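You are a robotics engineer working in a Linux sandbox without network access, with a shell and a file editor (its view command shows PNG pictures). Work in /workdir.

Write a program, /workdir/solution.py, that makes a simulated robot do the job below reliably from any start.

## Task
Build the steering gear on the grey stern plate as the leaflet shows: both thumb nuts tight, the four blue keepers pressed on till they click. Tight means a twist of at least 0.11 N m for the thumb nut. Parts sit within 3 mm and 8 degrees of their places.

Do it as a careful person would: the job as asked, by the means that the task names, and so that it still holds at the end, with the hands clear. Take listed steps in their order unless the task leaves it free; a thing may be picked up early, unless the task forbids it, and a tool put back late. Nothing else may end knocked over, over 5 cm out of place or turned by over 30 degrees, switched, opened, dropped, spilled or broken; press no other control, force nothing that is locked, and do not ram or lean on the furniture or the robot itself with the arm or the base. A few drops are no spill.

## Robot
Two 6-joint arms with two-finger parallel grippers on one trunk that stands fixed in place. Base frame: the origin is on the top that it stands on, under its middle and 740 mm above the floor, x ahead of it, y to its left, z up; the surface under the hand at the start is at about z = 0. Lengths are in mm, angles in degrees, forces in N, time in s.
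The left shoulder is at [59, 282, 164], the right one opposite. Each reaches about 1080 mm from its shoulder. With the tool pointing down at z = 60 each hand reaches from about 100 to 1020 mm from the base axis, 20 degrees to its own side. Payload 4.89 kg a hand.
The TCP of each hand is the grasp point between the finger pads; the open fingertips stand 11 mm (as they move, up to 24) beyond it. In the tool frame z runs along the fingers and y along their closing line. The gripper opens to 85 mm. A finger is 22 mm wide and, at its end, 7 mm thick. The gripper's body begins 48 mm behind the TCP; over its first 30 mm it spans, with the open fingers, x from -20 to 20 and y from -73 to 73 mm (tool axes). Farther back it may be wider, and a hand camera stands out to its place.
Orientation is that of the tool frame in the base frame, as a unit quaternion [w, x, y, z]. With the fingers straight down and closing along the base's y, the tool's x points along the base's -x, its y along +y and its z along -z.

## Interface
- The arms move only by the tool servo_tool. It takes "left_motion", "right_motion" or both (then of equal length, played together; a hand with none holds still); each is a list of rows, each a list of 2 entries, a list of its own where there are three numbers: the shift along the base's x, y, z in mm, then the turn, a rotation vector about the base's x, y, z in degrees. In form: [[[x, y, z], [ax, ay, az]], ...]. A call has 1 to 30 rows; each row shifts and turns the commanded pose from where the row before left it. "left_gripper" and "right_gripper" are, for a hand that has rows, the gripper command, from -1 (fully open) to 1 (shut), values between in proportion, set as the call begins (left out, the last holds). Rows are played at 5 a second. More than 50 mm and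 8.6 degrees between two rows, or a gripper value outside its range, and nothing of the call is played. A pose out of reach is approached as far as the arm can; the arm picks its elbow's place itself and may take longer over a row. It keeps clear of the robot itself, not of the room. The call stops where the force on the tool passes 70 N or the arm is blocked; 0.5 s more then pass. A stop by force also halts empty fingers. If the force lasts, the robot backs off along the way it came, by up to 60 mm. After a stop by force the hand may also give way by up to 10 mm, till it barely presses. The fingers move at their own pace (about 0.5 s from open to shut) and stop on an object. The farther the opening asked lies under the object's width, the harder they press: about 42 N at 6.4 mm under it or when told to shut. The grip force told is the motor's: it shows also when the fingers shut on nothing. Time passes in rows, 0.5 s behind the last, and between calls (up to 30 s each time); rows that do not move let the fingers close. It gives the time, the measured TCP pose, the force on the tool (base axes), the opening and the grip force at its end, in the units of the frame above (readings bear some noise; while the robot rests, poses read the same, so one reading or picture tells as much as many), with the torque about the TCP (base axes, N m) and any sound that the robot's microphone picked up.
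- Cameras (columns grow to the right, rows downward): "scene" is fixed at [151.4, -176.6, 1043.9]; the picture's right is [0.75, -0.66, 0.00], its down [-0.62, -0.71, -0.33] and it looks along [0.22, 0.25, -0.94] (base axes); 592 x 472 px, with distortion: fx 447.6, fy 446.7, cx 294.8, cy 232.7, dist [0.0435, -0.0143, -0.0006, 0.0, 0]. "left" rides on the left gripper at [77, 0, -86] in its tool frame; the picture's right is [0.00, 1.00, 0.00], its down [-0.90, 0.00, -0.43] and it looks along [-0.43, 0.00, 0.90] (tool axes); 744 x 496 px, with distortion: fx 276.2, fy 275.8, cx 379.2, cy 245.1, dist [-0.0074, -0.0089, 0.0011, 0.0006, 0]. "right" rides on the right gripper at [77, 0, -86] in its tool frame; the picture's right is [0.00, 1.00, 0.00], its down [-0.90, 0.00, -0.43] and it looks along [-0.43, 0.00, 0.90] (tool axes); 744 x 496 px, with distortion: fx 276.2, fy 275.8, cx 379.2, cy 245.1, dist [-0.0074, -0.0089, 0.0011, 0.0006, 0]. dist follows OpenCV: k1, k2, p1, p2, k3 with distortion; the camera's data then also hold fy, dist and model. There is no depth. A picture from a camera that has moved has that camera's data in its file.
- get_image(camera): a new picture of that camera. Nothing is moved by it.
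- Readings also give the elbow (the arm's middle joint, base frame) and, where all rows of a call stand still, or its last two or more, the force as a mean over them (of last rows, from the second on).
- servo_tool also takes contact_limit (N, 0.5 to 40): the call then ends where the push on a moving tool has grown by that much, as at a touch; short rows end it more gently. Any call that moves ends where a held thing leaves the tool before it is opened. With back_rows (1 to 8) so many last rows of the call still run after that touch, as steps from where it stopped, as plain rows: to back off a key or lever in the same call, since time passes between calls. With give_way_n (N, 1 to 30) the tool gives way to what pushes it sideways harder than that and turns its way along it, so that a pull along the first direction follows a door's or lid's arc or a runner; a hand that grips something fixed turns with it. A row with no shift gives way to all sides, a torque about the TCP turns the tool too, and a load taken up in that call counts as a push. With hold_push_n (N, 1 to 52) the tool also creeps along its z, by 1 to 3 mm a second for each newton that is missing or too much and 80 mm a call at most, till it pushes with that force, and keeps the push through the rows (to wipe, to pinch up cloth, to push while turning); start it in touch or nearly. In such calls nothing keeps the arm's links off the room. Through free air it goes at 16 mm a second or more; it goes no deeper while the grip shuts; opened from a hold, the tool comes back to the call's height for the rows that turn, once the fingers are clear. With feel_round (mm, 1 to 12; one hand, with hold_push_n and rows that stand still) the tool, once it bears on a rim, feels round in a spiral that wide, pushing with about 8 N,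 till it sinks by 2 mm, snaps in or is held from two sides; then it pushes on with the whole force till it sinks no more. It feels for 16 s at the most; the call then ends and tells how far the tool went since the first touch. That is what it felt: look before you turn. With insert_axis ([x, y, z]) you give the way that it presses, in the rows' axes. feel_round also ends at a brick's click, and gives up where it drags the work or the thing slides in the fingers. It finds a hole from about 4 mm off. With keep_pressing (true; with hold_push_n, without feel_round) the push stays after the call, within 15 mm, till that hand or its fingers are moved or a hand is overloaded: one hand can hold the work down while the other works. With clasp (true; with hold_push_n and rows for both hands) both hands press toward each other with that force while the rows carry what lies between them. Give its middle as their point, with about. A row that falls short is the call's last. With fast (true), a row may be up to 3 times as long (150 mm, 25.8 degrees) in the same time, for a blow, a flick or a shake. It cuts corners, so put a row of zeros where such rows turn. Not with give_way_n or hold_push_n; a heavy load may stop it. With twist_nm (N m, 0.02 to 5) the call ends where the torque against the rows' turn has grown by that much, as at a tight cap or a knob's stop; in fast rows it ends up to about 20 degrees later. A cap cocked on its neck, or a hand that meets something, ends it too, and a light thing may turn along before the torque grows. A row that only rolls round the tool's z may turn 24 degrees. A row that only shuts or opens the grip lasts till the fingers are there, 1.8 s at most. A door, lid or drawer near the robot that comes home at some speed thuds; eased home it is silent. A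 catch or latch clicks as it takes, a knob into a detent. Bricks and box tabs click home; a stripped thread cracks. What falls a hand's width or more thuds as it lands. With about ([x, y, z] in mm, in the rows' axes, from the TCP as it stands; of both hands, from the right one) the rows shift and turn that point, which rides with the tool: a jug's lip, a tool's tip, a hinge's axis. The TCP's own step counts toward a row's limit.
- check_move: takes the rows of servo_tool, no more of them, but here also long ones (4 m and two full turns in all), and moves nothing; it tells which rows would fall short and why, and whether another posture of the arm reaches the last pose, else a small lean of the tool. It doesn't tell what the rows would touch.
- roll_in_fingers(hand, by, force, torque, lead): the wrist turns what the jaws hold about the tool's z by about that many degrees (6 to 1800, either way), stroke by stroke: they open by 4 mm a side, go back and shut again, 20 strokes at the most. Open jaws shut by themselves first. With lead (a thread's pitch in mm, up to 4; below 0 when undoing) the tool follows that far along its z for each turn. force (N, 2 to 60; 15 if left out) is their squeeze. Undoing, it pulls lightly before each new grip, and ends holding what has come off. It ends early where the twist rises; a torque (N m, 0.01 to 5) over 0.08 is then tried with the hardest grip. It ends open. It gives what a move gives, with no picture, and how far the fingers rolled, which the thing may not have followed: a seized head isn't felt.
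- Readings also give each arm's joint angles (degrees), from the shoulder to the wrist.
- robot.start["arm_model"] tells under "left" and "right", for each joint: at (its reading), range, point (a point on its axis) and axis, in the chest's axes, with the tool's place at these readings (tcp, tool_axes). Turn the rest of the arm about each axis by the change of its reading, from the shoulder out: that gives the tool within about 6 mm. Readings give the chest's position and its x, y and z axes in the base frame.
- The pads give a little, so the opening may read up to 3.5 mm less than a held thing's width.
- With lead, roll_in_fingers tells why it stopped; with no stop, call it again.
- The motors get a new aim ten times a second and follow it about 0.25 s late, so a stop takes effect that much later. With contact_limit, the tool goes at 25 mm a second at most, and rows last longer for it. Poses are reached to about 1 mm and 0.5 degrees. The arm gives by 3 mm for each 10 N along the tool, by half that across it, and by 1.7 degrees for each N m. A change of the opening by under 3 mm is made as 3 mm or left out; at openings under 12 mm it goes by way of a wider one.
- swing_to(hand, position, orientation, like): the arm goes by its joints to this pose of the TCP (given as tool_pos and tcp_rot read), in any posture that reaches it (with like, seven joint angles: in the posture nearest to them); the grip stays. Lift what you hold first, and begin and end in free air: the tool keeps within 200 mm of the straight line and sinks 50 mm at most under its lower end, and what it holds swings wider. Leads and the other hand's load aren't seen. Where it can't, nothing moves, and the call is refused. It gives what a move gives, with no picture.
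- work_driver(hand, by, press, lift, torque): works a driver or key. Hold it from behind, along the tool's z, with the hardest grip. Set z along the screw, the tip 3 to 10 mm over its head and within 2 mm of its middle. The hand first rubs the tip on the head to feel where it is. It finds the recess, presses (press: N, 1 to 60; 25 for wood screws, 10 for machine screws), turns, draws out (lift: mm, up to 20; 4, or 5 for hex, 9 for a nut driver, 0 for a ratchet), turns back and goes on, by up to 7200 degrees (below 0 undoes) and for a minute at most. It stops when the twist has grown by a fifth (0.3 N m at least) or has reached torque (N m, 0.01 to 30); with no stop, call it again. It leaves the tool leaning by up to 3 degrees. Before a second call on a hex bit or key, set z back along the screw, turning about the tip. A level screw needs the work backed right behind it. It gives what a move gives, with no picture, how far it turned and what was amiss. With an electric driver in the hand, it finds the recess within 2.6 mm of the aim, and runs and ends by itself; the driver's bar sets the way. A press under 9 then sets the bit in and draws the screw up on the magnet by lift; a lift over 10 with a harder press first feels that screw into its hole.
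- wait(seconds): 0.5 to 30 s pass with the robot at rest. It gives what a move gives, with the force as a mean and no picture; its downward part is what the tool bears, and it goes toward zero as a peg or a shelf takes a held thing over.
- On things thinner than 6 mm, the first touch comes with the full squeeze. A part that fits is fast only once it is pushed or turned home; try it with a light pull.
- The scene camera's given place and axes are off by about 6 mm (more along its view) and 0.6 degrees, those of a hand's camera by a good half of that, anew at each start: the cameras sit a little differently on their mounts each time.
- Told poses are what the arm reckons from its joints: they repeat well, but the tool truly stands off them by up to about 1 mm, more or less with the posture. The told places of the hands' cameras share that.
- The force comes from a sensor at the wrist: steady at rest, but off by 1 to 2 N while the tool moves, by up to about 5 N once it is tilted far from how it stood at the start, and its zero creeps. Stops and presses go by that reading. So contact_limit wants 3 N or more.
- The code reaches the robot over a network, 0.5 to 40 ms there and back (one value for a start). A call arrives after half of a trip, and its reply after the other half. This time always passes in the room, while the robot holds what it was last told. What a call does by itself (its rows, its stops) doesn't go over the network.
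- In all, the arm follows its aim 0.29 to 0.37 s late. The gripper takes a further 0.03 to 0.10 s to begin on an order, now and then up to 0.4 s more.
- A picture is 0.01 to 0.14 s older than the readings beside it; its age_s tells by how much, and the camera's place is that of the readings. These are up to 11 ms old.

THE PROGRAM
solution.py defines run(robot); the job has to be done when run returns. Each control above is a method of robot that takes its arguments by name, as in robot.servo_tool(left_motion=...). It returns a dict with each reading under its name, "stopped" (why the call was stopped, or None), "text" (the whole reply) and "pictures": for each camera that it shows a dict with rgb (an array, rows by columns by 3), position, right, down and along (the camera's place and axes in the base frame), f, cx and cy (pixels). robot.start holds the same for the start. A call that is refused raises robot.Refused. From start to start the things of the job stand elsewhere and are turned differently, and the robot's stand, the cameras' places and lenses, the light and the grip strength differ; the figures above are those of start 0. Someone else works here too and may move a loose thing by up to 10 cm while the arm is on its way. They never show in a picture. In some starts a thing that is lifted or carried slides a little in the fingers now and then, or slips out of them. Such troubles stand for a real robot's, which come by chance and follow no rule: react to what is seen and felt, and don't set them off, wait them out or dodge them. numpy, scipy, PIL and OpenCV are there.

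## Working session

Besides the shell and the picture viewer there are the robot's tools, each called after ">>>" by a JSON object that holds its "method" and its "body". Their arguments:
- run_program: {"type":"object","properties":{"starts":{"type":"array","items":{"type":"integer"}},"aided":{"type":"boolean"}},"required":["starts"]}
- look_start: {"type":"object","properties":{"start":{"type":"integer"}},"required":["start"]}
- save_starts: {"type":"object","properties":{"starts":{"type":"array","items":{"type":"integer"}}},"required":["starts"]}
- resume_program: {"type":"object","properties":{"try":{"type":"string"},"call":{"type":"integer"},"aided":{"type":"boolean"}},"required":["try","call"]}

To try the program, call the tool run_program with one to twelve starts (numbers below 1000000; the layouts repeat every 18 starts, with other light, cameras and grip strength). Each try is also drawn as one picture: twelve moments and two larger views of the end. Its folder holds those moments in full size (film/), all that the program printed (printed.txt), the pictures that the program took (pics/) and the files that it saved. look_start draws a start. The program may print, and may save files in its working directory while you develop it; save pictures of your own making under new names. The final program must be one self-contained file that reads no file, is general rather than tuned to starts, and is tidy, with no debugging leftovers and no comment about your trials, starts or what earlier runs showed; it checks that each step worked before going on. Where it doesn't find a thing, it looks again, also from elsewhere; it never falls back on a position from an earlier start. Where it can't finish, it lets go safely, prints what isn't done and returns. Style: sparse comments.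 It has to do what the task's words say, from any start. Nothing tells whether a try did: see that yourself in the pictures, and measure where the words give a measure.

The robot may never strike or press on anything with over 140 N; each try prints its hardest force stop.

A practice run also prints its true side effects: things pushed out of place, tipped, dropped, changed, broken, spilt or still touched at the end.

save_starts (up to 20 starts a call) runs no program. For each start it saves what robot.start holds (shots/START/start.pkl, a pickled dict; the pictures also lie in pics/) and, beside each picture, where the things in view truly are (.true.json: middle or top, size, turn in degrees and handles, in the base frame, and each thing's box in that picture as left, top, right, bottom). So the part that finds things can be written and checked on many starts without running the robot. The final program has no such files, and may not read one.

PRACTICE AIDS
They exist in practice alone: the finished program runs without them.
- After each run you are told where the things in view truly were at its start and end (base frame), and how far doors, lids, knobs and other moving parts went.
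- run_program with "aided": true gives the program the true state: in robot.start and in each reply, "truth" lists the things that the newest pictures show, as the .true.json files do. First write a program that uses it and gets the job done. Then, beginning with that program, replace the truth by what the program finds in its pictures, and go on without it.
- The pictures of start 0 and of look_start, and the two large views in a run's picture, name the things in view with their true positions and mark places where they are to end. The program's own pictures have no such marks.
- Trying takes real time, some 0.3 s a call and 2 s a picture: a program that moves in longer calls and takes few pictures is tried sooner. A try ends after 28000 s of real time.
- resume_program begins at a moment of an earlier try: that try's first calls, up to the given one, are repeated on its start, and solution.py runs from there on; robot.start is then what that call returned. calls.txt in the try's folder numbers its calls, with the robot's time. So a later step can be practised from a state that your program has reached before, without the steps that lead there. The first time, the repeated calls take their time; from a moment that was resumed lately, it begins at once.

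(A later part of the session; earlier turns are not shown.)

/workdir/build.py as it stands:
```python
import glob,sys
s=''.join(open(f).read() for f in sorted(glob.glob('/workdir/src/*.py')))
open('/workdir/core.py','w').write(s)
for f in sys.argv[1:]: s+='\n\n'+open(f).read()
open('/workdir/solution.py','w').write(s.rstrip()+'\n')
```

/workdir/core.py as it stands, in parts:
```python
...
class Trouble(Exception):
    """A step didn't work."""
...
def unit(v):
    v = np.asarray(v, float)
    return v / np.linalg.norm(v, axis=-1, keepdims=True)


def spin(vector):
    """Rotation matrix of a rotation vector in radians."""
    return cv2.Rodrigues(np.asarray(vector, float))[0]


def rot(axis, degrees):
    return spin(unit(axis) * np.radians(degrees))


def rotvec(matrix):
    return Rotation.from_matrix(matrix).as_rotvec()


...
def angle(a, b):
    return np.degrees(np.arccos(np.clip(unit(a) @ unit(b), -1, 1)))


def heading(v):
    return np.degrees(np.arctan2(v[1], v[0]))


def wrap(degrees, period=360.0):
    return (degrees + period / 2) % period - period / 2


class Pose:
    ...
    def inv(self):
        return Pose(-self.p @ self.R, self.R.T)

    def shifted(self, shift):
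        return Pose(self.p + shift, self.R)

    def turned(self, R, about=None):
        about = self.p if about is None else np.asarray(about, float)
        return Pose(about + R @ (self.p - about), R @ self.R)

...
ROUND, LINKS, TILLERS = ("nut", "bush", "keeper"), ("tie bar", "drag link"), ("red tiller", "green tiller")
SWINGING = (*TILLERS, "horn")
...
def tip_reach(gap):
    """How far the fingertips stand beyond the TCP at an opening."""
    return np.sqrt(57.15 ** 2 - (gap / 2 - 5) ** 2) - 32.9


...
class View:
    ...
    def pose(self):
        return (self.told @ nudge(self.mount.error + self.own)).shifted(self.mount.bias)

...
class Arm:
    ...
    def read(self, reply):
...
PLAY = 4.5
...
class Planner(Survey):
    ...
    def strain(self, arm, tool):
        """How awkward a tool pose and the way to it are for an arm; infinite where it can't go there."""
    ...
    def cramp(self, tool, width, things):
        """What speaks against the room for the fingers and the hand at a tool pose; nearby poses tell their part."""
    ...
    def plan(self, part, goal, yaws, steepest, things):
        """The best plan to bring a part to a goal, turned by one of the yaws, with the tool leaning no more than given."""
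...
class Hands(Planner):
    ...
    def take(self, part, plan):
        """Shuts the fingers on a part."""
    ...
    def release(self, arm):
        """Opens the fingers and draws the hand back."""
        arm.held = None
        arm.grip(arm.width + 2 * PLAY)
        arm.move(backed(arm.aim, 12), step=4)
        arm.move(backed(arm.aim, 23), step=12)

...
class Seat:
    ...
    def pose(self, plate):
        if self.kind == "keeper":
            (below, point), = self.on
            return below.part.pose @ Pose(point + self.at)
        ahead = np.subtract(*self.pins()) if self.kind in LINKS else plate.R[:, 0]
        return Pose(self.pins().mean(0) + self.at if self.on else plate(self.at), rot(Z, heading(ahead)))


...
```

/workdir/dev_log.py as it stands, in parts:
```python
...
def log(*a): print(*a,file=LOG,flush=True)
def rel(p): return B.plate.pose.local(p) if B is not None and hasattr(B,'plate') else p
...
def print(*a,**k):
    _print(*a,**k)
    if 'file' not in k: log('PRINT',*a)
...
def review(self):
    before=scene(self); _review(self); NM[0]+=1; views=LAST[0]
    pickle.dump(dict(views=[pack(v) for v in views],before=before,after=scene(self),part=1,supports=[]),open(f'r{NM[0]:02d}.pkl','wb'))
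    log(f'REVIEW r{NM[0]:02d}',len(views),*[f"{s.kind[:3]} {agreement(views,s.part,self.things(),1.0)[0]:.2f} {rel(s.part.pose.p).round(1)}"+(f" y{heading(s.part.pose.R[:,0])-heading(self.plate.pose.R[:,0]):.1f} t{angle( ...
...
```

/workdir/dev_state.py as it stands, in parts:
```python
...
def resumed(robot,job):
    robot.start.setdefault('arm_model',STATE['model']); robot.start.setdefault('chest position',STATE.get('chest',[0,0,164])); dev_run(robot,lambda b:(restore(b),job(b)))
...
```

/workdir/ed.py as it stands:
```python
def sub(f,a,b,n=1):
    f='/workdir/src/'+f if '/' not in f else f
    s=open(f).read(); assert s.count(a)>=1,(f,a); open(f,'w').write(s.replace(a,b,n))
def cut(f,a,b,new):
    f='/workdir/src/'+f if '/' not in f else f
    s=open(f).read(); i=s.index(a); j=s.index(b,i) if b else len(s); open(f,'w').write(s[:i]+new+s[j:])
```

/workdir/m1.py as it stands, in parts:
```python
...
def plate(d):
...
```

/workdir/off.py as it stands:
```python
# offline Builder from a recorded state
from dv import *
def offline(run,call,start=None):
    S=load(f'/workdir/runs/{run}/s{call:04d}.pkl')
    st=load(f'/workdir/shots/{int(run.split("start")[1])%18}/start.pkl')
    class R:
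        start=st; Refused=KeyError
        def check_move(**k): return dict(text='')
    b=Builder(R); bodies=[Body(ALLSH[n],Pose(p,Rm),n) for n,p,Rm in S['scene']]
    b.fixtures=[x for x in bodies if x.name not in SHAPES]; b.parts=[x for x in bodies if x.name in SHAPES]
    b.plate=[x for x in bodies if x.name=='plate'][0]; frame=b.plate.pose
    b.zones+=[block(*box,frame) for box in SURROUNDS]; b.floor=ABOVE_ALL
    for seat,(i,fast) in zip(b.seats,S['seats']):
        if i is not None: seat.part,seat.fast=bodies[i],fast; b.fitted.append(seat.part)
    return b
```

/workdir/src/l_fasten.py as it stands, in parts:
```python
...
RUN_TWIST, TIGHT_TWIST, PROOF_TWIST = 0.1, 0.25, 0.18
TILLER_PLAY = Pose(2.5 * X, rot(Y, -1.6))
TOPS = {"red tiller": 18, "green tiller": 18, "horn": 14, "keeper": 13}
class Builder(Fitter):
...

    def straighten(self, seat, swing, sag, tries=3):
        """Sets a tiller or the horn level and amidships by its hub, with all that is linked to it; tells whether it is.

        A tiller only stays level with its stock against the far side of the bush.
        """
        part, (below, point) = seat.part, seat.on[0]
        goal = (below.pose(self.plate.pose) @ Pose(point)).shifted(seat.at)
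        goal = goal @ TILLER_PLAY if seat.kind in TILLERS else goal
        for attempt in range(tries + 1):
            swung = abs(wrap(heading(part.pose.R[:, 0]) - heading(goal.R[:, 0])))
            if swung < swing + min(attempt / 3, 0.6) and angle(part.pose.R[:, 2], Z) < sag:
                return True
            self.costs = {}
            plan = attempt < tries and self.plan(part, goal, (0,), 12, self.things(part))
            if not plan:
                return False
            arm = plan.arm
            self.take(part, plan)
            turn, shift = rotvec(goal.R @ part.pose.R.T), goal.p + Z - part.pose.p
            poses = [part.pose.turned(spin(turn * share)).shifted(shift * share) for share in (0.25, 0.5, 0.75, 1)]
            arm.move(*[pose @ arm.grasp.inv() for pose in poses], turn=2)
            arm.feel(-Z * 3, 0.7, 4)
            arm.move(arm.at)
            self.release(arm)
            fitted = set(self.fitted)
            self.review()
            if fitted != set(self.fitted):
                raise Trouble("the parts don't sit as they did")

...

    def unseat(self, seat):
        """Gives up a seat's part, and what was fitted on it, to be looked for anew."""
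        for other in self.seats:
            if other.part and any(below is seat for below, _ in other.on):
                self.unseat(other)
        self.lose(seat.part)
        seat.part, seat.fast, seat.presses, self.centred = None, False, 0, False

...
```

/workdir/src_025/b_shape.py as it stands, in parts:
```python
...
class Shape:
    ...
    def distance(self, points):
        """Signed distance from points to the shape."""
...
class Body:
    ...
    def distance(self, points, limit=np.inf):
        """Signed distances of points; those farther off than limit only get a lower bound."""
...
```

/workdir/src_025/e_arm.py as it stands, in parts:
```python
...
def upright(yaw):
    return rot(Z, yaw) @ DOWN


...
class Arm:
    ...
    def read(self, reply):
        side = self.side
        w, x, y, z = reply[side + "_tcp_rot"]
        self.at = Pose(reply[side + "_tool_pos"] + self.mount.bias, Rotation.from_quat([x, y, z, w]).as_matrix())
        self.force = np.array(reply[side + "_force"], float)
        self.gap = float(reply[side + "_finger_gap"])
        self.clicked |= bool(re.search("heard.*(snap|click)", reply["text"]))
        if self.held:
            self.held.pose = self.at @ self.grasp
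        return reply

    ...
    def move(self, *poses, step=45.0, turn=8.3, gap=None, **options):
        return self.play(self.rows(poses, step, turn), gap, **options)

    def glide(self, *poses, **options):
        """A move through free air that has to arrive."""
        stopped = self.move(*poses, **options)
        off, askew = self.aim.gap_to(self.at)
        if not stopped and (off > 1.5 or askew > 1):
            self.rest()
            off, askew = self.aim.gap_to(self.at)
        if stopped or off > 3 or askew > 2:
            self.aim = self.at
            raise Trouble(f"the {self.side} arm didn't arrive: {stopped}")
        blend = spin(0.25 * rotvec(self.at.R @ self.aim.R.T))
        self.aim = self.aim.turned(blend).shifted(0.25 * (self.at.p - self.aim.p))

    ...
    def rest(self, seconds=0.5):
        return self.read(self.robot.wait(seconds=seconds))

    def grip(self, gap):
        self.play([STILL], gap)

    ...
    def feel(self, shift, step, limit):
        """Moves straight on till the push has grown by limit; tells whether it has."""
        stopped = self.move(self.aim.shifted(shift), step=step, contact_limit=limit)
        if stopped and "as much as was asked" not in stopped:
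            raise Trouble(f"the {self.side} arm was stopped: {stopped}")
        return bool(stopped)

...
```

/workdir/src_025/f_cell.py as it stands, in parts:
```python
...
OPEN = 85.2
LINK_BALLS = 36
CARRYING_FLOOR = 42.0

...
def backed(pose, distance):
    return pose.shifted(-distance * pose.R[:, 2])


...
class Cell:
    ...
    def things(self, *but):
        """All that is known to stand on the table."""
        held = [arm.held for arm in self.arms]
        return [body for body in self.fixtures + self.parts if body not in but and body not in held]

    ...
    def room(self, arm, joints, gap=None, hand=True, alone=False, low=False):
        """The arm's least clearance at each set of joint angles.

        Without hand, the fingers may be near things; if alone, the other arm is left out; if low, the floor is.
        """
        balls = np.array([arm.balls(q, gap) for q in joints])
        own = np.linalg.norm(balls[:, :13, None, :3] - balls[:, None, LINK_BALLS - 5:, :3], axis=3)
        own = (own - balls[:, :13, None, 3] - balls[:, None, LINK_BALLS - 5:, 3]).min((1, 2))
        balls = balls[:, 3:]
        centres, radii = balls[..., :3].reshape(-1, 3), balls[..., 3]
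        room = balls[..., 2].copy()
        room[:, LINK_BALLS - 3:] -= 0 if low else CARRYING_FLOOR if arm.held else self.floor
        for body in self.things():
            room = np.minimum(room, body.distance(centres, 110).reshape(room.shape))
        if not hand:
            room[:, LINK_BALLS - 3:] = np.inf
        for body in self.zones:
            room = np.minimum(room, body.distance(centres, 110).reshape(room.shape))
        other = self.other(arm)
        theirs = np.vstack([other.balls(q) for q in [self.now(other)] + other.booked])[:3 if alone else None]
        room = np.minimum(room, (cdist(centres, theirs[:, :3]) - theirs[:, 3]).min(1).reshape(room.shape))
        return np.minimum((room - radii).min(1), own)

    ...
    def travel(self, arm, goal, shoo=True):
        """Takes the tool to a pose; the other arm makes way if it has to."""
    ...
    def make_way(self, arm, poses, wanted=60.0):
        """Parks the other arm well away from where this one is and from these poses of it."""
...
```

```bash
cd /workdir && for r in 027 028 029; do grep -h "^TRIAL" runs/${r}_start14/log.txt | cut -c7-230; echo; done; sed -n 1,54p src/c_parts.py
```

```text
 2.2 1.0 4 False left close [0. 1.] 4.2 ([-5.0, 1.7, 0.9], [0.01, 0.13, -0.01]) ([-3.8, 0.1, 0.9], [-0.11, 0.12, 0.0]) -> [ -0.79 -50.67  64.09] 3.7 keeper [-71.21 -49.24  70.22]
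 2.2 1.7 4 False left close [0. 1.] 3.8 ([-3.8, 1.6, -0.1], [0.04, 0.06, -0.02]) ([-5.6, 0.8, 3.2], [0.02, 0.04, -0.01]) -> [  0.05 -50.54  63.68] 1.4 keeper [-70.14 -49.01  72.54]
reset -1.5 3.5 4 False left close [0. 1.] 1.5 ([3.0, -1.7, 0.0], [-0.1, -0.1, -0.01]) ([0.1, -2.2, 0.2], [-0.06, -0.01, -0.02]) -> [ -1.6  -51.13  64.02] 4.4 keeper [-72.01 -49.09  69.56]
 1.5 1.0 4 False left close [0. 1.] 4.3 ([-3.3, -0.9, -2.7], [-0.1, 0.03, -0.02]) ([-0.9, -1.3, -2.3], [-0.12, -0.08, -0.03]) -> [ -0.65 -50.62  63.93] 3.3 keeper [-71.13 -50.    70.55]
 3.0 1.5 4 False left close [0. 1.] 3.5 ([-3.0, -0.4, -0.2], [-0.09, 0.23, -0.01]) ([-4.3, 1.1, 2.4], [-0.06, 0.24, -0.01]) -> [  0.11 -50.6   63.54] 1.2 keeper [-70.04 -50.14  72.72]
reset -1.5 3.5 4 False left close [0. 1.] 1.2 ([0.8, -0.9, -0.9], [0.05, 0.11, 0.0]) ([0.3, -0.5, -0.3], [0.03, 0.03, 0.0]) -> [ -1.48 -51.27  64.04] 4.0 keeper [-71.91 -49.85  69.89]
 2.2 0.5 4 False left close [0. 1.] 4.1 ([-4.3, -1.3, -1.1], [-0.07, 0.16, 0.0]) ([-4.6, -1.9, -0.5], [-0.09, 0.17, 0.01]) -> [ -1.08 -50.89  64.13] 4.2 keeper [-71.59 -50.7   69.76]
 2.2 1.0 4 True left close [0. 1.] 4.3 ([-3.7, 0.0, -0.2], [-0.03, 0.13, -0.02]) ([-3.6, 2.7, 1.0], [0.01, 0.12, -0.01]) -> [ -0.56 -50.6   63.91] 3.1 keeper [-71.   -48.77  70.62]
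 1.5 1.7 4 False left close [0. 1.] 3.3 ([-2.9, -1.4, -0.1], [-0.08, 0.1, 0.0]) ([-1.2, -2.3, 0.0], [-0.07, -0.05, 0.01]) -> [ -0.67 -50.62  64.04] 3.5 keeper [-71.12 -49.07  70.51]
 3.0 2.2 4 False left close [0. 1.] 3.5 ([-5.2, 0.2, -0.2], [0.02, 0.08, -0.02]) ([-4.9, 0.1, 2.9], [-0.01, 0.11, -0.01]) -> [ -0.91 -50.72  64.02] 3.8 keeper [-71.46 -49.44  69.91]
 2.2 1.0 4 False left close [0. 1.] 3.9 ([-2.5, -1.3, -1.0], [0.02, 0.04, -0.01]) ([-0.8, -2.7, -0.5], [-0.06, -0.02, 0.0]) -> [ -0.05 -50.63  63.75] 1.5 keeper [-70.21 -49.28  72.33]
reset -1.5 3.5 4 False left close [0. 1.] 1.6 ([0.4, -0.5, -0.7], [-0.01, -0.01, -0.01]) ([0.3, -0.8, -0.3], [0.01, 0.02, -0.01]) -> [ -1.54 -51.24  64.13] 4.6 keeper [-71.92 -49.91  69.44]
 2.2 1.7 4 False left close [0. 1.] 4.6 ([-5.2, -0.5, 0.1], [-0.12, 0.01, -0.02]) ([-5.0, -1.1, 0.4], [-0.09, -0.05, -0.02]) -> [ -0.58 -50.61  63.91] 3.1 keeper [-71.08 -49.65  70.69]
 1.5 1.0 4 False left close [0. 1.] 3.2 ([-2.4, 0.8, -0.2], [0.02, 0.07, 0.0]) ([-0.9, 0.0, 2.4], [-0.1, 0.01, -0.01]) -> [ -0.14 -50.8   63.75] 1.6 keeper [-70.36 -49.4   72.14]
reset -1.5 3.5 4 False left close [0. 1.] 1.8 ([1.3, -1.2, -0.4], [-0.04, 0.02, -0.01]) ([0.1, -1.9, -0.3], [-0.01, 0.01, -0.01]) -> [ -1.51 -51.27  63.92] 3.9 keeper [-71.95 -49.72  69.83]
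 3.0 1.5 4 False left close [0. 1.] 4.0 ([-5.7, -1.8, -1.4], [-0.05, 0.19, -0.03]) ([-4.4, -1.6, -0.8], [-0.05, 0.15, -0.02]) -> [ -0.86 -50.76  64.04] 3.9 keeper [-71.38 -49.61  70.07]

 2.2 1.0 8 False left close [0. 1.] 4.1 ([-3.5, 1.0, 0.5], [0.09, 0.21, 0.0]) ([-5.4, 2.1, 7.4], [0.06, 0.23, 0.0]) -> [ -0.56 -50.62  63.88] 2.8 keeper [-70.98 -49.33  70.77]
 2.2 1.0 8 True left close [0. 1.] 3.3 ([-3.2, 1.0, -0.2], [-0.1, 0.12, 0.0]) ([-5.6, 1.6, 7.8], [-0.04, 0.22, 0.01]) -> [ -0.8  -50.64  64.  ] 3.6 keeper [-71.3  -49.44  70.19]
 2.2 0 8 False left close [0. 1.] 3.6 ([-3.4, -0.9, 0.3], [0.01, 0.11, -0.02]) ([-5.6, 0.3, 7.8], [0.01, 0.19, -0.01]) -> [ -0.6  -50.8   63.91] 2.8 keeper [-70.98 -49.24  70.9 ]
 2.2 1.7 8 False left close [0. 1.] 3.1 ([-4.4, 0.3, -0.7], [-0.01, 0.13, 0.0]) ([-6.4, 1.5, 7.8], [0.02, 0.14, 0.02]) -> [ -0.73 -50.51  64.01] 3.5 keeper [-71.31 -48.95  70.35]
 3.0 1.5 8 True left close [0. 1.] 3.6 ([-4.9, -0.4, -0.5], [-0.08, 0.15, 0.0]) ([-6.2, 0.7, 7.9], [-0.1, 0.14, 0.01]) -> [ -0.61 -50.64  63.94] 3.2 keeper [-71.08 -49.33  70.62]
 2.2 0 8 True left close [0. 1.] 3.2 ([-3.4, 0.9, -0.1], [-0.09, 0.08, 0.0]) ([-5.4, 1.4, 8.7], [-0.09, 0.14, -0.02]) -> [ -1.4  -51.    64.06] 4.8 keeper [-72.08 -50.51  69.21]
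 2.2 1.0 8 False left close [0. 1.] 4.7 ([-2.7, 0.6, -1.9], [-0.2, 0.18, -0.01]) ([-5.0, 2.0, 6.9], [-0.13, 0.26, 0.0]) -> [ -0.92 -50.82  64.  ] 4.0 keeper [-71.38 -49.54  69.85]
 2.2 1.0 8 True left close [0. 1.] 4.1 ([-4.1, -1.0, -0.7], [0.06, 0.15, -0.01]) ([-5.5, -0.6, 6.8], [0.05, 0.17, 0.0]) -> [ -0.63 -50.58  63.99] 3.2 keeper [-71.16 -49.2   70.64]
 2.2 0 8 False left close [0. 1.] 3.4 ([-3.3, -0.2, -0.1], [-0.01, 0.1, -0.01]) ([-6.3, 1.1, 8.0], [-0.01, 0.18, -0.01]) -> [ -0.45 -50.67  63.9 ] 2.7 keeper [-70.9  -50.28  71.07]
 2.2 1.7 8 False left close [0. 1.] 2.9 ([-2.6, -0.4, -1.8], [-0.08, 0.13, 0.0]) ([-3.5, 0.7, 6.7], [-0.07, 0.09, 0.0]) -> [ -0.02 -50.55  63.68] 1.3 keeper [-70.23 -49.32  72.51]
reset -1.5 3.5 4 False left close [0. 1.] 1.4 ([0.9, -1.0, -0.1], [0.08, 0.04, 0.0]) ([0.6, -0.4, 4.9], [0.08, 0.1, -0.01]) -> [ -1.37 -51.4   64.08] 4.1 keeper [-71.9  -49.66  69.96]
 3.0 1.5 8 True left close [0. 1.] 4.1 ([-5.6, -1.5, -1.1], [-0.17, 0.15, -0.02]) ([-6.7, -0.1, 7.4], [-0.21, 0.15, -0.02]) -> [  0.04 -50.52  63.58] 1.3 keeper [-70.14 -49.27  72.57]
reset -1.5 3.5 4 False left close [0. 1.] 1.5 ([2.5, -0.7, -0.1], [0.05, -0.07, 0.01]) ([1.0, -0.3, 2.6], [0.1, 0.04, 0.02]) -> [ -1.59 -51.04  63.95] 4.2 keeper [-72.17 -49.88  69.77]
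 2.2 0 8 True left close [0. 1.] 4.3 ([-2.3, 1.3, -0.9], [-0.01, 0.16, -0.01]) ([-5.1, 2.6, 6.8], [0.06, 0.22, -0.01]) -> [ -0.64 -50.92  63.87] 2.8 keeper [-71.13 -50.07  70.81]

stroke 0 8 0.3 3 left 3.7 [-3.2  1.4  7.6] [ 2.5 -0.5 -0.5] -> [ -0.71 -51.25  63.75] 2.8 keeper [-71.12 -51.88  70.85]
stroke -3 8 0.3 3 left 2.8 [-2.8  0.3  5.8] [ 2.7 -0.3 -0.5] -> [ -0.7  -51.24  63.77] 2.9 keeper [-71.15 -52.15  70.8 ]
stroke 3 8 0.3 2 left 2.9 [-1.8  1.4  7.4] [ 1.5 -0.6 -0.2] -> [ -0.68 -51.26  63.88] 2.9 keeper [-71.09 -52.45  70.79]
stroke 0 4 0.5 3 left 2.9 [-1.2  0.4  3.6] [ 2.3 -0.4 -0.3] -> [ -0.72 -51.16  63.83] 2.7 keeper [-71.13 -52.61  70.83]
stroke -3 4 0.5 4 left 2.7 [-2.   0.9  3.2] [ 2.9 -0.1 -0.3] -> [ -0.09 -50.89  63.42] 1.3 keeper [-70.26 -52.58  72.16]
reset -1.5 3.5 2 False left close [0. 1.] 1.7 ([-0.1, -2.5, -0.7], [0.05, -0.02, -0.01]) ([0.3, -2.6, 1.3], [-0.06, 0.01, 0.0]) -> [ -1.57 -51.35  64.06] 4.5 keeper [-72.06 -49.79  69.42]
stroke 0 8 0 3 right 4.5 [-1.1  1.5  5.1] [ 2.1  0.1 -0.7] -> [ -1.19 -51.46  64.09] 4.4 keeper [-71.72 -50.03  69.7 ]
stroke 0 8 0.3 3 right 4.4 [-3.2 -0.7  7.3] [ 2.7  1.  -0.7] -> [  0.15 -50.69  63.73] 1.4 keeper [-70.05 -49.4   72.81]
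reset -1.5 3.5 2 False left close [0. 1.] 1.2 ([0.4, -0.7, 0.3], [0.07, 0.0, 0.0]) ([0.5, -0.1, 1.5], [0.08, 0.0, 0.01]) -> [ -1.64 -51.1   64.  ] 4.1 keeper [-72.08 -49.14  69.76]
stroke -3 8 0.3 3 right 4.1 [-2.5 -0.9  8. ] [ 2.4  0.9 -0.7] -> [ -0.75 -51.17  63.96] 3.2 keeper [-71.19 -49.21  70.74]
stroke 3 8 0.3 2 right 3.2 [-1.8  0.   7.9] [ 1.2  0.8 -0.4] -> [ -0.54 -50.81  63.95] 2.8 keeper [-70.96 -49.15  71.18]
stroke 0 4 0.5 3 right 2.8 [-1.3  0.3  3.1] [2.2 0.1 0. ] -> [ -0.04 -50.58  63.63] 1.3 keeper [-70.24 -49.26  72.42]
reset -1.5 3.5 2 False left close [0. 1.] 1.5 ([0.1, -1.5, -0.5], [-0.03, -0.09, 0.01]) ([0.0, -1.7, 1.8], [-0.02, -0.05, 0.0]) -> [ -1.54 -51.33  64.16] 4.7 keeper [-71.96 -49.57  69.43]
stroke -3 4 0.5 4 right 4.7 [-2.5  0.5  2.6] [ 3.1  0.  -0.4] -> [ -0.61 -51.18  63.79] 2.8 keeper [-71.03 -49.57  71.06]
stroke 0 8 0 3 right 2.8 [-2.9  0.   7.8] [ 2.5  0.4 -0.5] -> [  0.13 -50.64  63.58] 1.1 keeper [-70.02 -49.17  72.85]
reset -1.5 3.5 2 False left close [0. 1.] 1.2 ([2.9, 0.4, 0.0], [-0.05, -0.05, 0.01]) ([0.9, 0.7, 2.7], [0.01, 0.0, 0.0]) -> [ -1.59 -51.02  64.04] 4.2 keeper [-71.98 -49.29  69.73]


# ---------------------------------------------------------------- the kit
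# The plate's frame lies on the mat between the rudder tubes, with x towards the rounded end.

TUBES = ((0, 50), (0, -50))
STUDS = ((-100, -1), (-100, 81))
ARM_THICK, PIN_TOP = 4.5, 19.0


def square(half, z, side):
    corners = [(-half, -half, z), (half, -half, z), (half, half, z), (-half, half, z)]
    return [(corners[i - 1], corners[i], side) for i in range(4)]


def tiller_shape(length, pins):
    return Shape([(-length, 0, -5.8, 5.8, 0, ARM_THICK)],
                 [(0, 0, 8, 0, 17.8), (0, 0, 2.9, -32.7, 0)]
                 + [(-x, 0, 2.2, ARM_THICK, 18.6) for x in pins], step=1.2)


def link_shape(half):
    return Shape([(-half, half, -4.5, 4.5, 0, 4.3)], [(x, 0, 7, 0, 4.3) for x in (-half, half)],
                 [(x, 0, 2.8, z, side) for x in (-half, half) for z, side in ((4.3, 1), (0, -1))], step=1.2)


PLATE = Shape(
    [(-129.8, -20, -99.7, 99.7, 0, 12), (-20, 34.6, -45, 59.7, 0, 12), (-20, -5.4, 59.7, 99.7, 0, 12),
     (-118.5, -115.4, 6.5, 73.5, 12, 27.2), (-84.6, -81.5, 6.5, 73.5, 12, 27.2),
     (-118.5, -81.5, 6.5, 9.6, 12, 27.2), (-118.5, -81.5, 70.4, 73.5, 12, 27.2)],
    [(-20, -45, 54.6, 0, 12), (-5.4, 59.7, 40, 0, 12)] + [(*at, 10.85, 12, 53.7) for at in TUBES]
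    + [(*at, 5.95, 12, 48) for at in STUDS] + [(*at, 2, 48, 63.5) for at in STUDS],
    [(*at, 6.15, 53, 1) for at in TUBES]
    + [(*at, 2.9, 12.8, 1) for at in ((25, 0), (-45, 90), (-45, -90), (-120, -90))], step=2.5)

STANDS = Shape(
    [(-125, 55, 135, 225, 0, 3.8), (-125, 55, -235, -138, 0, 3.8)],
    [(35, 180, 7, 3.8, 37.7), (35, -165, 7, 3.8, 37.7), (-105, 155, 2.4, 3.8, 12.5), (-105, 205, 1.7, 3.8, 9.5),
     (-105, -160, 1.7, 3.8, 9.5), (-105, -215, 2.4, 3.8, 12.5)], step=3)
RACK = Shape([(66, 150, 26, 34, 0, 11.9), (66, 150, -34, -26, 0, 11.9), (103, 113, -26, 26, 0, 3.8)], step=2)

# The leaflet's frame lies on the middle of its foot edge, with x up its face and z out of it.
LEAFLET_SLOPE, LEAFLET_FOOT = 60.2, 5.0
LEAFLET_FACE = Shape([(0, 298, -210, 210, -2, 0)],
                     lines=[((7, -202, 0), (7, 202, 0), 1)] + [((7, y, 0), (260, y, 0), 1) for y in (-202, 202)], step=8)
LEAFLET = Shape([(-2, 300, -212, 212, -180, 1.5)], step=8)

# Round the work place, in the plate's frame: the wall with its sill, and the neighbouring kits with their leaflets.
SURROUNDS = [(400, 600, -1300, 1300, 1500), (-400, 400, 345, 1100, 45), (100, 400, 430, 1100, 290),
             (-400, 400, -1300, -670, 70), (160, 400, -1300, -740, 290)]

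TRUNK = Shape([(-115, 74, -40, 40, 75, 135)], [(0, 0, 53, 0, 75), (60, 420, 92, 0, 60), (60, -420, 92, 0, 60)], step=6)

SHAPES = {
    "servo": Shape([(-14.6, 14.6, -29.9, 29.9, 0, 46.3), (-11, 11, -48, 48, 36, 39.1),
```

```bash
cd /workdir && export OMP_NUM_THREADS=1 && python3 - <<'E'
from ed import *
sub('src/f_cell.py','''        for body in self.things():
            room = np.minimum(room, body.distance(centres, 110).reshape(room.shape))
        if not hand:''','''        berth = FOREARM_BERTH * np.isin(np.arange(3, 3 + room.shape[1]), FOREARM_BALLS)
        for body in self.things():
            room = np.minimum(room, body.distance(centres, 110).reshape(room.shape) - berth * (body.name != "trunk"))
        if not hand:''')
sub('src/f_cell.py','LINK_BALLS = 36\n','LINK_BALLS, FOREARM_BALLS, FOREARM_BERTH = 36, range(16, 31), 24.0\n')
sub('src/e_arm.py','''        self.clicked |= bool(''','''        self.leant = "leant on" in reply["text"]
        self.clicked |= bool(''')
sub('src/e_arm.py','if stopped or off > 3 or askew > 2:','if stopped or self.leant or off > 3 or askew > 2:')
sub('src/e_arm.py','''        if stopped and "as much as was asked" not in stopped:''','''        if self.leant or stopped and "as much as was asked" not in stopped:''')
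E
sed -n 1,148p src/b_shape.py | grep -n "def distance" -A22
python3 mkstate.py 030_start61 1258 && cat > dev6.py <<'E'
def nudge(b,height,limit,back_step,lean=0,pace=0.7):
    seat=next(s for s in b.seats if s.kind=='green tiller'); part=seat.part
    away=unit(part.pose.R[:,0]*(1,1,0)); t0=angle(part.pose.R[:,2],Z); b.costs={}
    tools=[Pose(part.pose(Z*height)+Z*tip_reach(25),upright(heading(away)+side)).turned(rot(np.cross(Z,away),-lean),part.pose(Z*height)) for side in (90,-90)]
    cost,arm,tool=min(((b.strain(a,t),a,t) for a in b.arms for t in tools),key=lambda o:o[0])
    arm.grip(25); b.make_way(arm,[backed(tool,40),tool],30); b.travel(arm,backed(tool,40))
    if arm.feel(tool.p-arm.aim.p,4,4): log('TRIAL met'); arm.move(backed(tool,40),step=10); return 9
    arm.rest(); zero=arm.force; p0=arm.at.p
    hit=arm.feel(away*9,pace,limit); arm.rest(); f=(arm.force-zero).round(1); p1=arm.at.p
    arm.move(arm.aim.shifted(-away*3),step=back_step); arm.move(backed(tool,2),step=2); arm.move(backed(tool,40),step=10)
    b.review(); t=angle(part.pose.R[:,2],Z)
    log('TRIAL nudge',height,limit,back_step,lean,arm.side,f'{t0:.1f}',hit,f,(p1-p0).round(1),'->',rel(part.pose.p),round(t,1),'yaw %.1f'%(heading(part.pose.R[:,0])-heading(b.plate.pose.R[:,0])),'keeper',rel(b.seats[-2].part.pose.p))
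    return t
def reset(b):
    seat=next(s for s in b.seats if s.kind=='green tiller')
    part,(below,point)=seat.part,seat.on[0]
    goal=(below.pose(b.plate.pose)@Pose(point)).shifted(seat.at)@Pose(X*-1.2,rot(Y,-3.2))
    b.costs={}; plan=b.plan(part,goal,(0,),12,b.things(part))
    arm=plan.arm; b.take(part,plan); turn=rotvec(goal.R@part.pose.R.T)
    poses=[part.pose.turned(spin(turn*share)).shifted((goal.p+Z-part.pose.p)*share) for share in (0.25,0.5,0.75,1)]
    arm.move(*[pose@arm.grasp.inv() for pose in poses],turn=2); arm.feel(-Z*3,0.7,4); arm.move(arm.at); b.release(arm); b.review()
def job(b):
    b.review()
    for args in [(8,3,0.3,0),(8,3,0.3,3),(8,6,0.3,0),(8,3,1,0),(8,3,0.3,-2),(12,3,0.3,3),(8,3,0.3,0),(8,3,0.3,3),(8,6,0.3,0),(8,3,1,3),(8,3,0.3,-2),(8,6,0.3,3),(8,3,0.3,6),(8,3,0.3,6)]:
        if nudge(b,*args)<2.2: reset(b)
def run(robot): resumed(robot,job)
E
python3 build.py dev_log.py dev_state.py dev6.py && python3 -c "import solution"
```

```text
103:    def distance(self, points):
104-        """Signed distance from points to the shape."""
105-        best = np.full(len(points), np.inf)
106-        if len(self.boxes):
107-            d = np.maximum(self.boxes[:, 0::2] - points[:, None], points[:, None] - self.boxes[:, 1::2])
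108-            best = (np.linalg.norm(np.maximum(d, 0), axis=2) + np.minimum(d.max(2), 0)).min(1)
109-        if len(self.cylinders):
110-            c = self.cylinders
111-            a = np.linalg.norm(points[:, None, :2] - c[:, :2], axis=2) - c[:, 2]
112-            b = np.maximum(c[:, 3] - points[:, 2:], points[:, 2:] - c[:, 4])
113-            d = np.hypot(np.maximum(a, 0), np.maximum(b, 0)) + np.minimum(np.maximum(a, b), 0)
114-            best = np.minimum(best, d.min(1))
115-        for x, y, radius in self.bores:
116-            best = np.maximum(best, radius - np.hypot(points[:, 0] - x, points[:, 1] - y))
117-        return best
118-
119-
120-class Body:
121-    """A shape at a pose, with the views that show it there."""
122-
123-    def __init__(self, shape, pose, name=""):
124-        self.shape, self.pose, self.name, self.views = shape, pose, name, []
125-
--
134:    def distance(self, points, limit=np.inf):
135-        """Signed distances of points; those farther off than limit only get a lower bound."""
136-        local = self.pose.local(points)
137-        result = np.maximum(self.shape.low - local, local - self.shape.high).max(1)
138-        near = result < limit
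139-        if near.any():
140-            result[near] = self.shape.distance(local[near])
141-        return result
142-
143-    def clearance(self, other, limit=15.0):
144-        apart = np.linalg.norm(self.middle - other.middle) - self.shape.radius - other.shape.radius
145-        if apart > limit:
146-            return limit
147-        return min(limit, self.distance(other.points, limit).min(), other.distance(self.points, limit).min())
148-
```

>>> {"method": "resume_program", "body": {"try": "030_start61", "call": 1258}}

```text
start 61: the program ran to its end; ended at 1818 s after 25 calls; force stops 0; side effects: none; picture: runs/032_start61/film.png
truly, at the start (base frame, mm): steering servo middle [235.0, -338.0, 32.0], turned 21.0 degrees; rudder bush middle [217.0, 90.0, 14.0], turned -137.0 degrees; rudder bush middle [517.0, -215.0, 14.0], turned 171.0 degrees; red tiller middle [515.0, 240.0, 7.0], turned -60.0 degrees; green tiller middle [359.0, -75.0, 13.0], turned 31.0 degrees; servo horn middle [436.0, -221.0, 10.0], turned -129.0 degrees; tie bar middle [538.0, 74.0, 3.0], turned -86.0 degrees; drag link middle [460.0, 71.0, 15.0], turned -93.0 degrees; thumb nut middle [149.0, -14.0, 11.0], turned -108.0 degrees; thumb nut middle [248.0, -181.0, 10.0], turned 0.0 degrees; link keeper middle [608.0, 280.0, 7.0], turned 82.0 degrees; link keeper middle [498.0, -1.0, 7.0], turned -21.0 degrees; link keeper middle [203.0, -174.0, 7.0], turned -27.0 degrees; link keeper middle [495.0, -107.0, 7.0], turned -85.0 degrees; leaflet middle [664.0, -29.0, 133.0], turned -91.0 degrees; fore deck middle [535.0, 441.0, 9.0], turned -90.0 degrees
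truly, at the end (base frame, mm): steering servo middle [270.0, 110.0, 45.0], turned -91.0 degrees; rudder bush middle [370.0, 20.0, 50.0], turned -151.0 degrees; rudder bush middle [370.0, 120.0, 50.0], turned -146.0 degrees; red tiller middle [350.0, 120.0, 57.0], turned -91.0 degrees; green tiller middle [335.0, 20.0, 56.0], turned -90.0 degrees; servo horn middle [285.0, 96.0, 73.0], turned -91.0 degrees; tie bar middle [328.0, 70.0, 70.0], turned -90.0 degrees; drag link middle [299.0, 58.0, 70.0], turned -91.0 degrees; thumb nut middle [270.0, 69.0, 63.0], turned 130.0 degrees; thumb nut middle [270.0, 151.0, 63.0], turned 37.0 degrees; link keeper middle [329.0, 120.0, 80.0], turned 45.0 degrees; link keeper middle [298.0, 20.0, 77.0], turned 16.0 degrees; link keeper middle [300.0, 96.0, 81.0], turned -64.0 degrees; link keeper middle [328.0, 20.0, 79.0], turned -37.0 degrees; leaflet middle [664.0, -29.0, 133.0], turned -91.0 degrees; wheelhouse roof middle [280.0, 390.0, 12.0], turned -90.0 degrees
v, normals = view.outline(body, [b for b in itertools.chain(bodies, others) if b is not body])
                          ~~~~~~~~~~~~^^^^^^^^^^^^^^^^^^^^^^^^^^^^^^^^^^^^^^^^^^^^^^^^^^^^^^^^^^^^^^^^^^^^^
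  File "solution.py", line 476, in outline
    eye = body.pose.local(self.pose.p)
                          ^^^^^^^^^
  File "solution.py", line 417, in pose
    return (self.told @ nudge(self.mount.error + self.own)).shifted(self.mount.bias)
                        ~~~~~^^^^^^^^^^^^^^^^^^^^^^^^^^^^^
TypeError: nudge() missing 3 required positional arguments: 'height', 'limit', and 'back_step'

Not done: the linkage isn't centred
calls 25 time 1818.3 cpu 3
```

```bash
cd /workdir && export OMP_NUM_THREADS=1 && sed -i 's/nudge(/sidepush(/g' dev6.py && grep -n "def reset\|def job\|def sidepush" core.py; python3 build.py dev_log.py dev_state.py dev6.py && python3 -c "import solution"
```

```text
(no output)
```

>>> {"method": "resume_program", "body": {"try": "030_start61", "call": 1258}}

```text
start 61: the program ran to its end; ended at 3217 s after 945 calls; force stops 0; side effects: none; picture: runs/033_start61/film.png
truly, at the start (base frame, mm): steering servo middle [235.0, -338.0, 32.0], turned 21.0 degrees; rudder bush middle [217.0, 90.0, 14.0], turned -137.0 degrees; rudder bush middle [517.0, -215.0, 14.0], turned 171.0 degrees; red tiller middle [515.0, 240.0, 7.0], turned -60.0 degrees; green tiller middle [359.0, -75.0, 13.0], turned 31.0 degrees; servo horn middle [436.0, -221.0, 10.0], turned -129.0 degrees; tie bar middle [538.0, 74.0, 3.0], turned -86.0 degrees; drag link middle [460.0, 71.0, 15.0], turned -93.0 degrees; thumb nut middle [149.0, -14.0, 11.0], turned -108.0 degrees; thumb nut middle [248.0, -181.0, 10.0], turned 0.0 degrees; link keeper middle [608.0, 280.0, 7.0], turned 82.0 degrees; link keeper middle [498.0, -1.0, 7.0], turned -21.0 degrees; link keeper middle [203.0, -174.0, 7.0], turned -27.0 degrees; link keeper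 middle [495.0, -107.0, 7.0], turned -85.0 degrees; leaflet middle [664.0, -29.0, 133.0], turned -91.0 degrees; fore deck middle [535.0, 441.0, 9.0], turned -90.0 degrees
truly, at the end (base frame, mm): steering servo middle [270.0, 110.0, 45.0], turned -91.0 degrees; rudder bush middle [370.0, 20.0, 51.0], turned -135.0 degrees; rudder bush middle [370.0, 120.0, 50.0], turned -146.0 degrees; red tiller middle [350.0, 120.0, 57.0], turned -91.0 degrees; green tiller middle [335.0, 20.0, 55.0], turned -91.0 degrees; servo horn middle [284.0, 96.0, 74.0], turned -91.0 degrees; tie bar middle [328.0, 70.0, 70.0], turned -91.0 degrees; drag link middle [299.0, 58.0, 69.0], turned -91.0 degrees; thumb nut middle [270.0, 69.0, 63.0], turned 130.0 degrees; thumb nut middle [270.0, 151.0, 63.0], turned 38.0 degrees; link keeper middle [329.0, 120.0, 80.0], turned 45.0 degrees; link keeper middle [297.0, 20.0, 76.0], turned 14.0 degrees; link keeper middle [300.0, 95.0, 81.0], turned -65.0 degrees; link keeper middle [327.0, 19.0, 78.0], turned -39.0 degrees; leaflet middle [664.0, -29.0, 133.0], turned -91.0 degrees; wheelhouse roof middle [280.0, 390.0, 12.0], turned -90.0 degrees
Not done: the linkage isn't centred
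calls 945 time 3216.8 cpu 138
```

```bash
cd /workdir; grep -h "^TRIAL" runs/033_start61/log.txt | cut -c7-230
```

```text
nudge 8 3 0.3 0 left 3.0 False [-2.4 -0.3  0.5] [ 8.3 -0.1  0.5] -> [ -0.31 -50.35  63.54] 1.1 yaw -0.6 keeper [-70.2  -49.72  72.65]
nudge 8 3 0.3 3 left 3.3 False [-2.8  0.1  0.7] [8.2 0.2 0.1] -> [ -0.35 -50.21  63.54] 0.9 yaw 0.1 keeper [-70.3  -50.38  72.51]
nudge 8 6 0.3 0 right 3.5 False [-1.3  0.   0.4] [8.4 0.  0.4] -> [ -0.01 -50.64  63.43] 0.9 yaw -0.5 keeper [-69.93 -50.01  72.87]
nudge 8 3 1 0 right 4.1 False [-1.5  0.1  0.2] [ 8.4  0.1 -0.6] -> [  0.01 -50.66  63.6 ] 1.0 yaw -1.1 keeper [-69.88 -49.3   72.97]
nudge 8 3 0.3 -2 right 4.9 False [-1.   0.9  0.3] [ 8.9 -0.3  0.3] -> [ -0.39 -50.75  63.41] 0.7 yaw -0.8 keeper [-70.28 -49.91  72.49]
nudge 12 3 0.3 3 left 4.7 False [-1.8 -0.2 -0.3] [7.6 0.1 0.1] -> [ -0.05 -50.68  63.45] 0.8 yaw 0.1 keeper [-69.83 -50.86  72.77]
nudge 8 3 0.3 0 right 3.9 False [-1.3  0.9  0.1] [ 8.4 -0.3  0. ] -> [ -0.12 -50.67  63.29] 0.6 yaw -0.7 keeper [-69.91 -49.8   72.97]
nudge 8 3 0.3 3 left 4.7 False [-1.8  0.1  0.2] [9.  0.  0.8] -> [ -0.   -50.39  63.54] 0.9 yaw 0.2 keeper [-69.93 -50.75  72.76]
nudge 8 6 0.3 0 right 4.4 False [-2.6 -0.2  1.2] [ 8.4  0.1 -0.2] -> [ -0.17 -50.66  63.47] 1.2 yaw -0.3 keeper [-70.1  -50.48  72.57]
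nudge 8 3 1 3 right 4.6 False [-1.6  0.4 -0.2] [ 8.5 -0.1  0.1] -> [ -0.05 -50.72  63.58] 1.2 yaw -1.2 keeper [-70.   -49.25  72.77]
nudge 8 3 0.3 -2 left 4.4 False [-2.2 -0.7  0.5] [ 8.4 -0.5  0.4] -> [ -0.23 -50.62  63.65] 1.6 yaw -0.9 keeper [-70.32 -49.76  72.26]
nudge 8 6 0.3 3 right 4.6 False [-1.4 -0.7  0.1] [8.8 0.4 0.1] -> [ -0.13 -50.61  63.53] 1.1 yaw -0.8 keeper [-70.16 -49.76  72.58]
nudge 8 3 0.3 6 right 4.0 False [-1.7  1.   0.2] [ 8.5 -0.1 -0.3] -> [ -0.07 -50.81  63.62] 1.3 yaw -0.5 keeper [-70.09 -50.27  72.59]
nudge 8 3 0.3 6 right 4.4 False [-2.6  0.   0.5] [ 8.8 -0.5 -0.1] -> [ -0.07 -50.78  63.47] 0.9 yaw -1.0 keeper [-70.03 -49.64  72.95]
```

```bash
cd /workdir && export OMP_NUM_THREADS=1 && python3 - <<'E'
from ed import *
s=open('src/l_fasten.py').read()
a=s.index('    def straighten(self'); b=s.index('    def unseat(self')
new='''    def swing_round(self, part, goal):
        """Turns a tiller or the horn to a pose by its hub, with all that is linked to it; tells whether there was room."""
        plan = self.plan(part, goal, (0,), 12, self.things(part))
        if plan:
            arm = plan.arm
            self.take(part, plan)
            turn, shift = rotvec(goal.R @ part.pose.R.T), goal.p + Z - part.pose.p
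            poses = [part.pose.turned(spin(turn * share)).shifted(shift * share) for share in (0.25, 0.5, 0.75, 1)]
            arm.move(*[pose @ arm.grasp.inv() for pose in poses], turn=2)
            arm.feel(-Z * 3, 0.7, 4)
            arm.move(arm.at)
            self.release(arm)
        return bool(plan)

    def level(self, tiller):
        """Pushes a tiller's hub against the far side of its bush, where its arm stays level; tells whether there was room."""
        away, opening = unit(tiller.pose.R[:, 0] * (1, 1, 0)), HUB_WIDTH + 2 * PLAY
        tools = [Pose(tiller.pose(Z * 9) + Z * tip_reach(opening), upright(heading(away) + side)) for side in (90, -90)]
        options = [(self.strain(arm, tool) + self.cramp(tool, HUB_WIDTH, self.things(tiller)), arm, tool)
                   for arm in self.arms for tool in tools]
        cost, arm, tool = min(options, key=lambda option: option[0])
        if cost < np.inf:
            arm.grip(opening)
            self.make_way(arm, [backed(tool, 40), tool], 30)
            self.travel(arm, backed(tool, 40))
            if not arm.feel(-Z * 40, 4, 4):
                arm.feel(away * 9, 0.7, 4)
                arm.move(tool, step=0.7)
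            arm.move(backed(tool, 40), step=10)
        return cost < np.inf

    def straighten(self, seat, swing, sag, tries=4):
        """Sets a tiller or the horn amidships and level, within so many degrees; tells whether it is."""
        part, (below, point) = seat.part, seat.on[0]
        goal = (below.pose(self.plate.pose) @ Pose(point)).shifted(seat.at)
        goal = goal @ TILLER_PLAY if seat.kind in TILLERS else goal
        for attempt in range(tries + 1):
            amidships = abs(wrap(heading(part.pose.R[:, 0]) - heading(goal.R[:, 0]))) < swing + min(attempt / 3, 0.6)
            if amidships and angle(part.pose.R[:, 2], Z) < sag:
                return True
            self.costs, fitted = {}, set(self.fitted)
            if attempt == tries or not (amidships and seat.kind in TILLERS and self.level(part) or self.swing_round(part, goal)):
                return False
            self.review()
            if fitted != set(self.fitted):
                raise Trouble("the parts don't sit as they did")

    def centre(self):
        self.review()
        if all(seat.part for seat in self.seats):
            red, green, horn = [seat for seat in self.seats if seat.kind in SWINGING]
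            for seat, swing, sag in ((green, 1.5, 2.2), (red, 2.5, 3.0), (horn, 3.5, 5.0)):
                self.straighten(seat, swing, sag)
            self.centred = self.straighten(green, 1.2, 2.2, tries=8) or self.straighten(green, 1.5, 4.0)
        if not self.centred:
            raise Trouble("the gear doesn't stand amidships")

'''
s=s[:a]+new+s[b:]
s=s.replace('TILLER_PLAY = Pose(2.5 * X, rot(Y, -1.6))','HUB_WIDTH, TILLER_PLAY = 16.0, Pose(2.5 * X, rot(Y, -1.6))')
open('src/l_fasten.py','w').write(s)
E
python3 build.py dev_log.py && cat > t45.py <<'E'
from off import *
import glob,os
for run in sorted(glob.glob('runs/030_start*')):
    run=os.path.basename(run)
    calls=sorted(int(f[-8:-4]) for f in glob.glob(f'runs/{run}/s[0-9]*.pkl'))
    b=offline(run,calls[-2]); out=[]
    for seat in b.seats:
        if seat.kind in TILLERS:
            tiller=seat.part; b.costs={}
            away, opening = unit(tiller.pose.R[:, 0] * (1, 1, 0)), HUB_WIDTH + 2 * PLAY
            tools = [Pose(tiller.pose(Z * 9) + Z * tip_reach(opening), upright(heading(away) + side)) for side in (90, -90)]
            out.append([round(float(b.strain(arm, tool) + b.cramp(tool, HUB_WIDTH, b.things(tiller))),2) for arm in b.arms for tool in tools])
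    print(run,out)
E
python3 t45.py 2>&1 | tail -12 | cut -c1-200; for s in 51 52 57 58 59 63; do echo == $s; grep -n "PRINT Trouble" runs/030_start$s/log.txt | cut -c1-120; done; ls t*.py | tr '\n' ' '
```

```text
030_start50 [[0.1, 0.05, 0.06, 0.15], [0.13, 0.05, 0.06, 0.13]]
030_start51 [[0.12, 0.05, 0.06, 0.15], [0.14, 0.05, 0.05, 0.13]]
030_start52 [[0.12, 0.05, 0.05, 0.14], [0.14, 0.06, 0.05, 0.11]]
030_start53 [[0.11, 0.05, 0.06, 0.14], [0.13, 0.06, 0.05, 0.12]]
030_start57 [[0.1, 0.05, 0.06, 0.15], [0.12, 0.05, 0.05, 0.13]]
030_start58 [[0.13, 0.05, 0.05, 0.14], [0.15, 0.06, 0.05, 0.12]]
030_start59 [[0.1, 0.06, 0.06, 0.16], [0.12, 0.05, 0.05, 0.14]]
030_start61 [[0.1, 0.05, 0.06, 0.15], [0.12, 0.05, 0.05, 0.13]]
030_start63 [[0.1, 0.05, 0.06, 0.15], [0.13, 0.05, 0.05, 0.13]]
== 51
517:PRINT Trouble while trying to fit the green tiller: the fingers met something on the way to the green tiller
== 52
870:PRINT Trouble while trying to press the keeper on: the keeper hasn't clicked on
== 57
374:PRINT Trouble while trying to fit the bush: the right arm didn't arrive: stopped in row 5 (right hand): the held thi
== 58
812:PRINT Trouble while trying to fit the keeper: the parts don't sit as they did
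== 59
695:PRINT Trouble while trying to fit the keeper: the keeper doesn't go in
== 63
400:PRINT Trouble while trying to fit the red tiller: the fingers met something on the way to the red tiller
848:PRINT Trouble while trying to fit the keeper: the keeper isn't where it was
t1.py t10.py t11.py t12.py t13.py t14.py t15.py t16.py t17.py t18.py t19.py t2.py t20.py t21.py t22.py t23.py t24.py t25.py t26.py t27.py t28.py t29.py t3.py t30.py t31.py t32.py t33.py t34.py t35.py t36.py t37.py t38.py t39.py t4.py t40.py t41.py t42.py t43.py t44.py t45.py t5.py t6.py t7.py t8.py t9.py 
```

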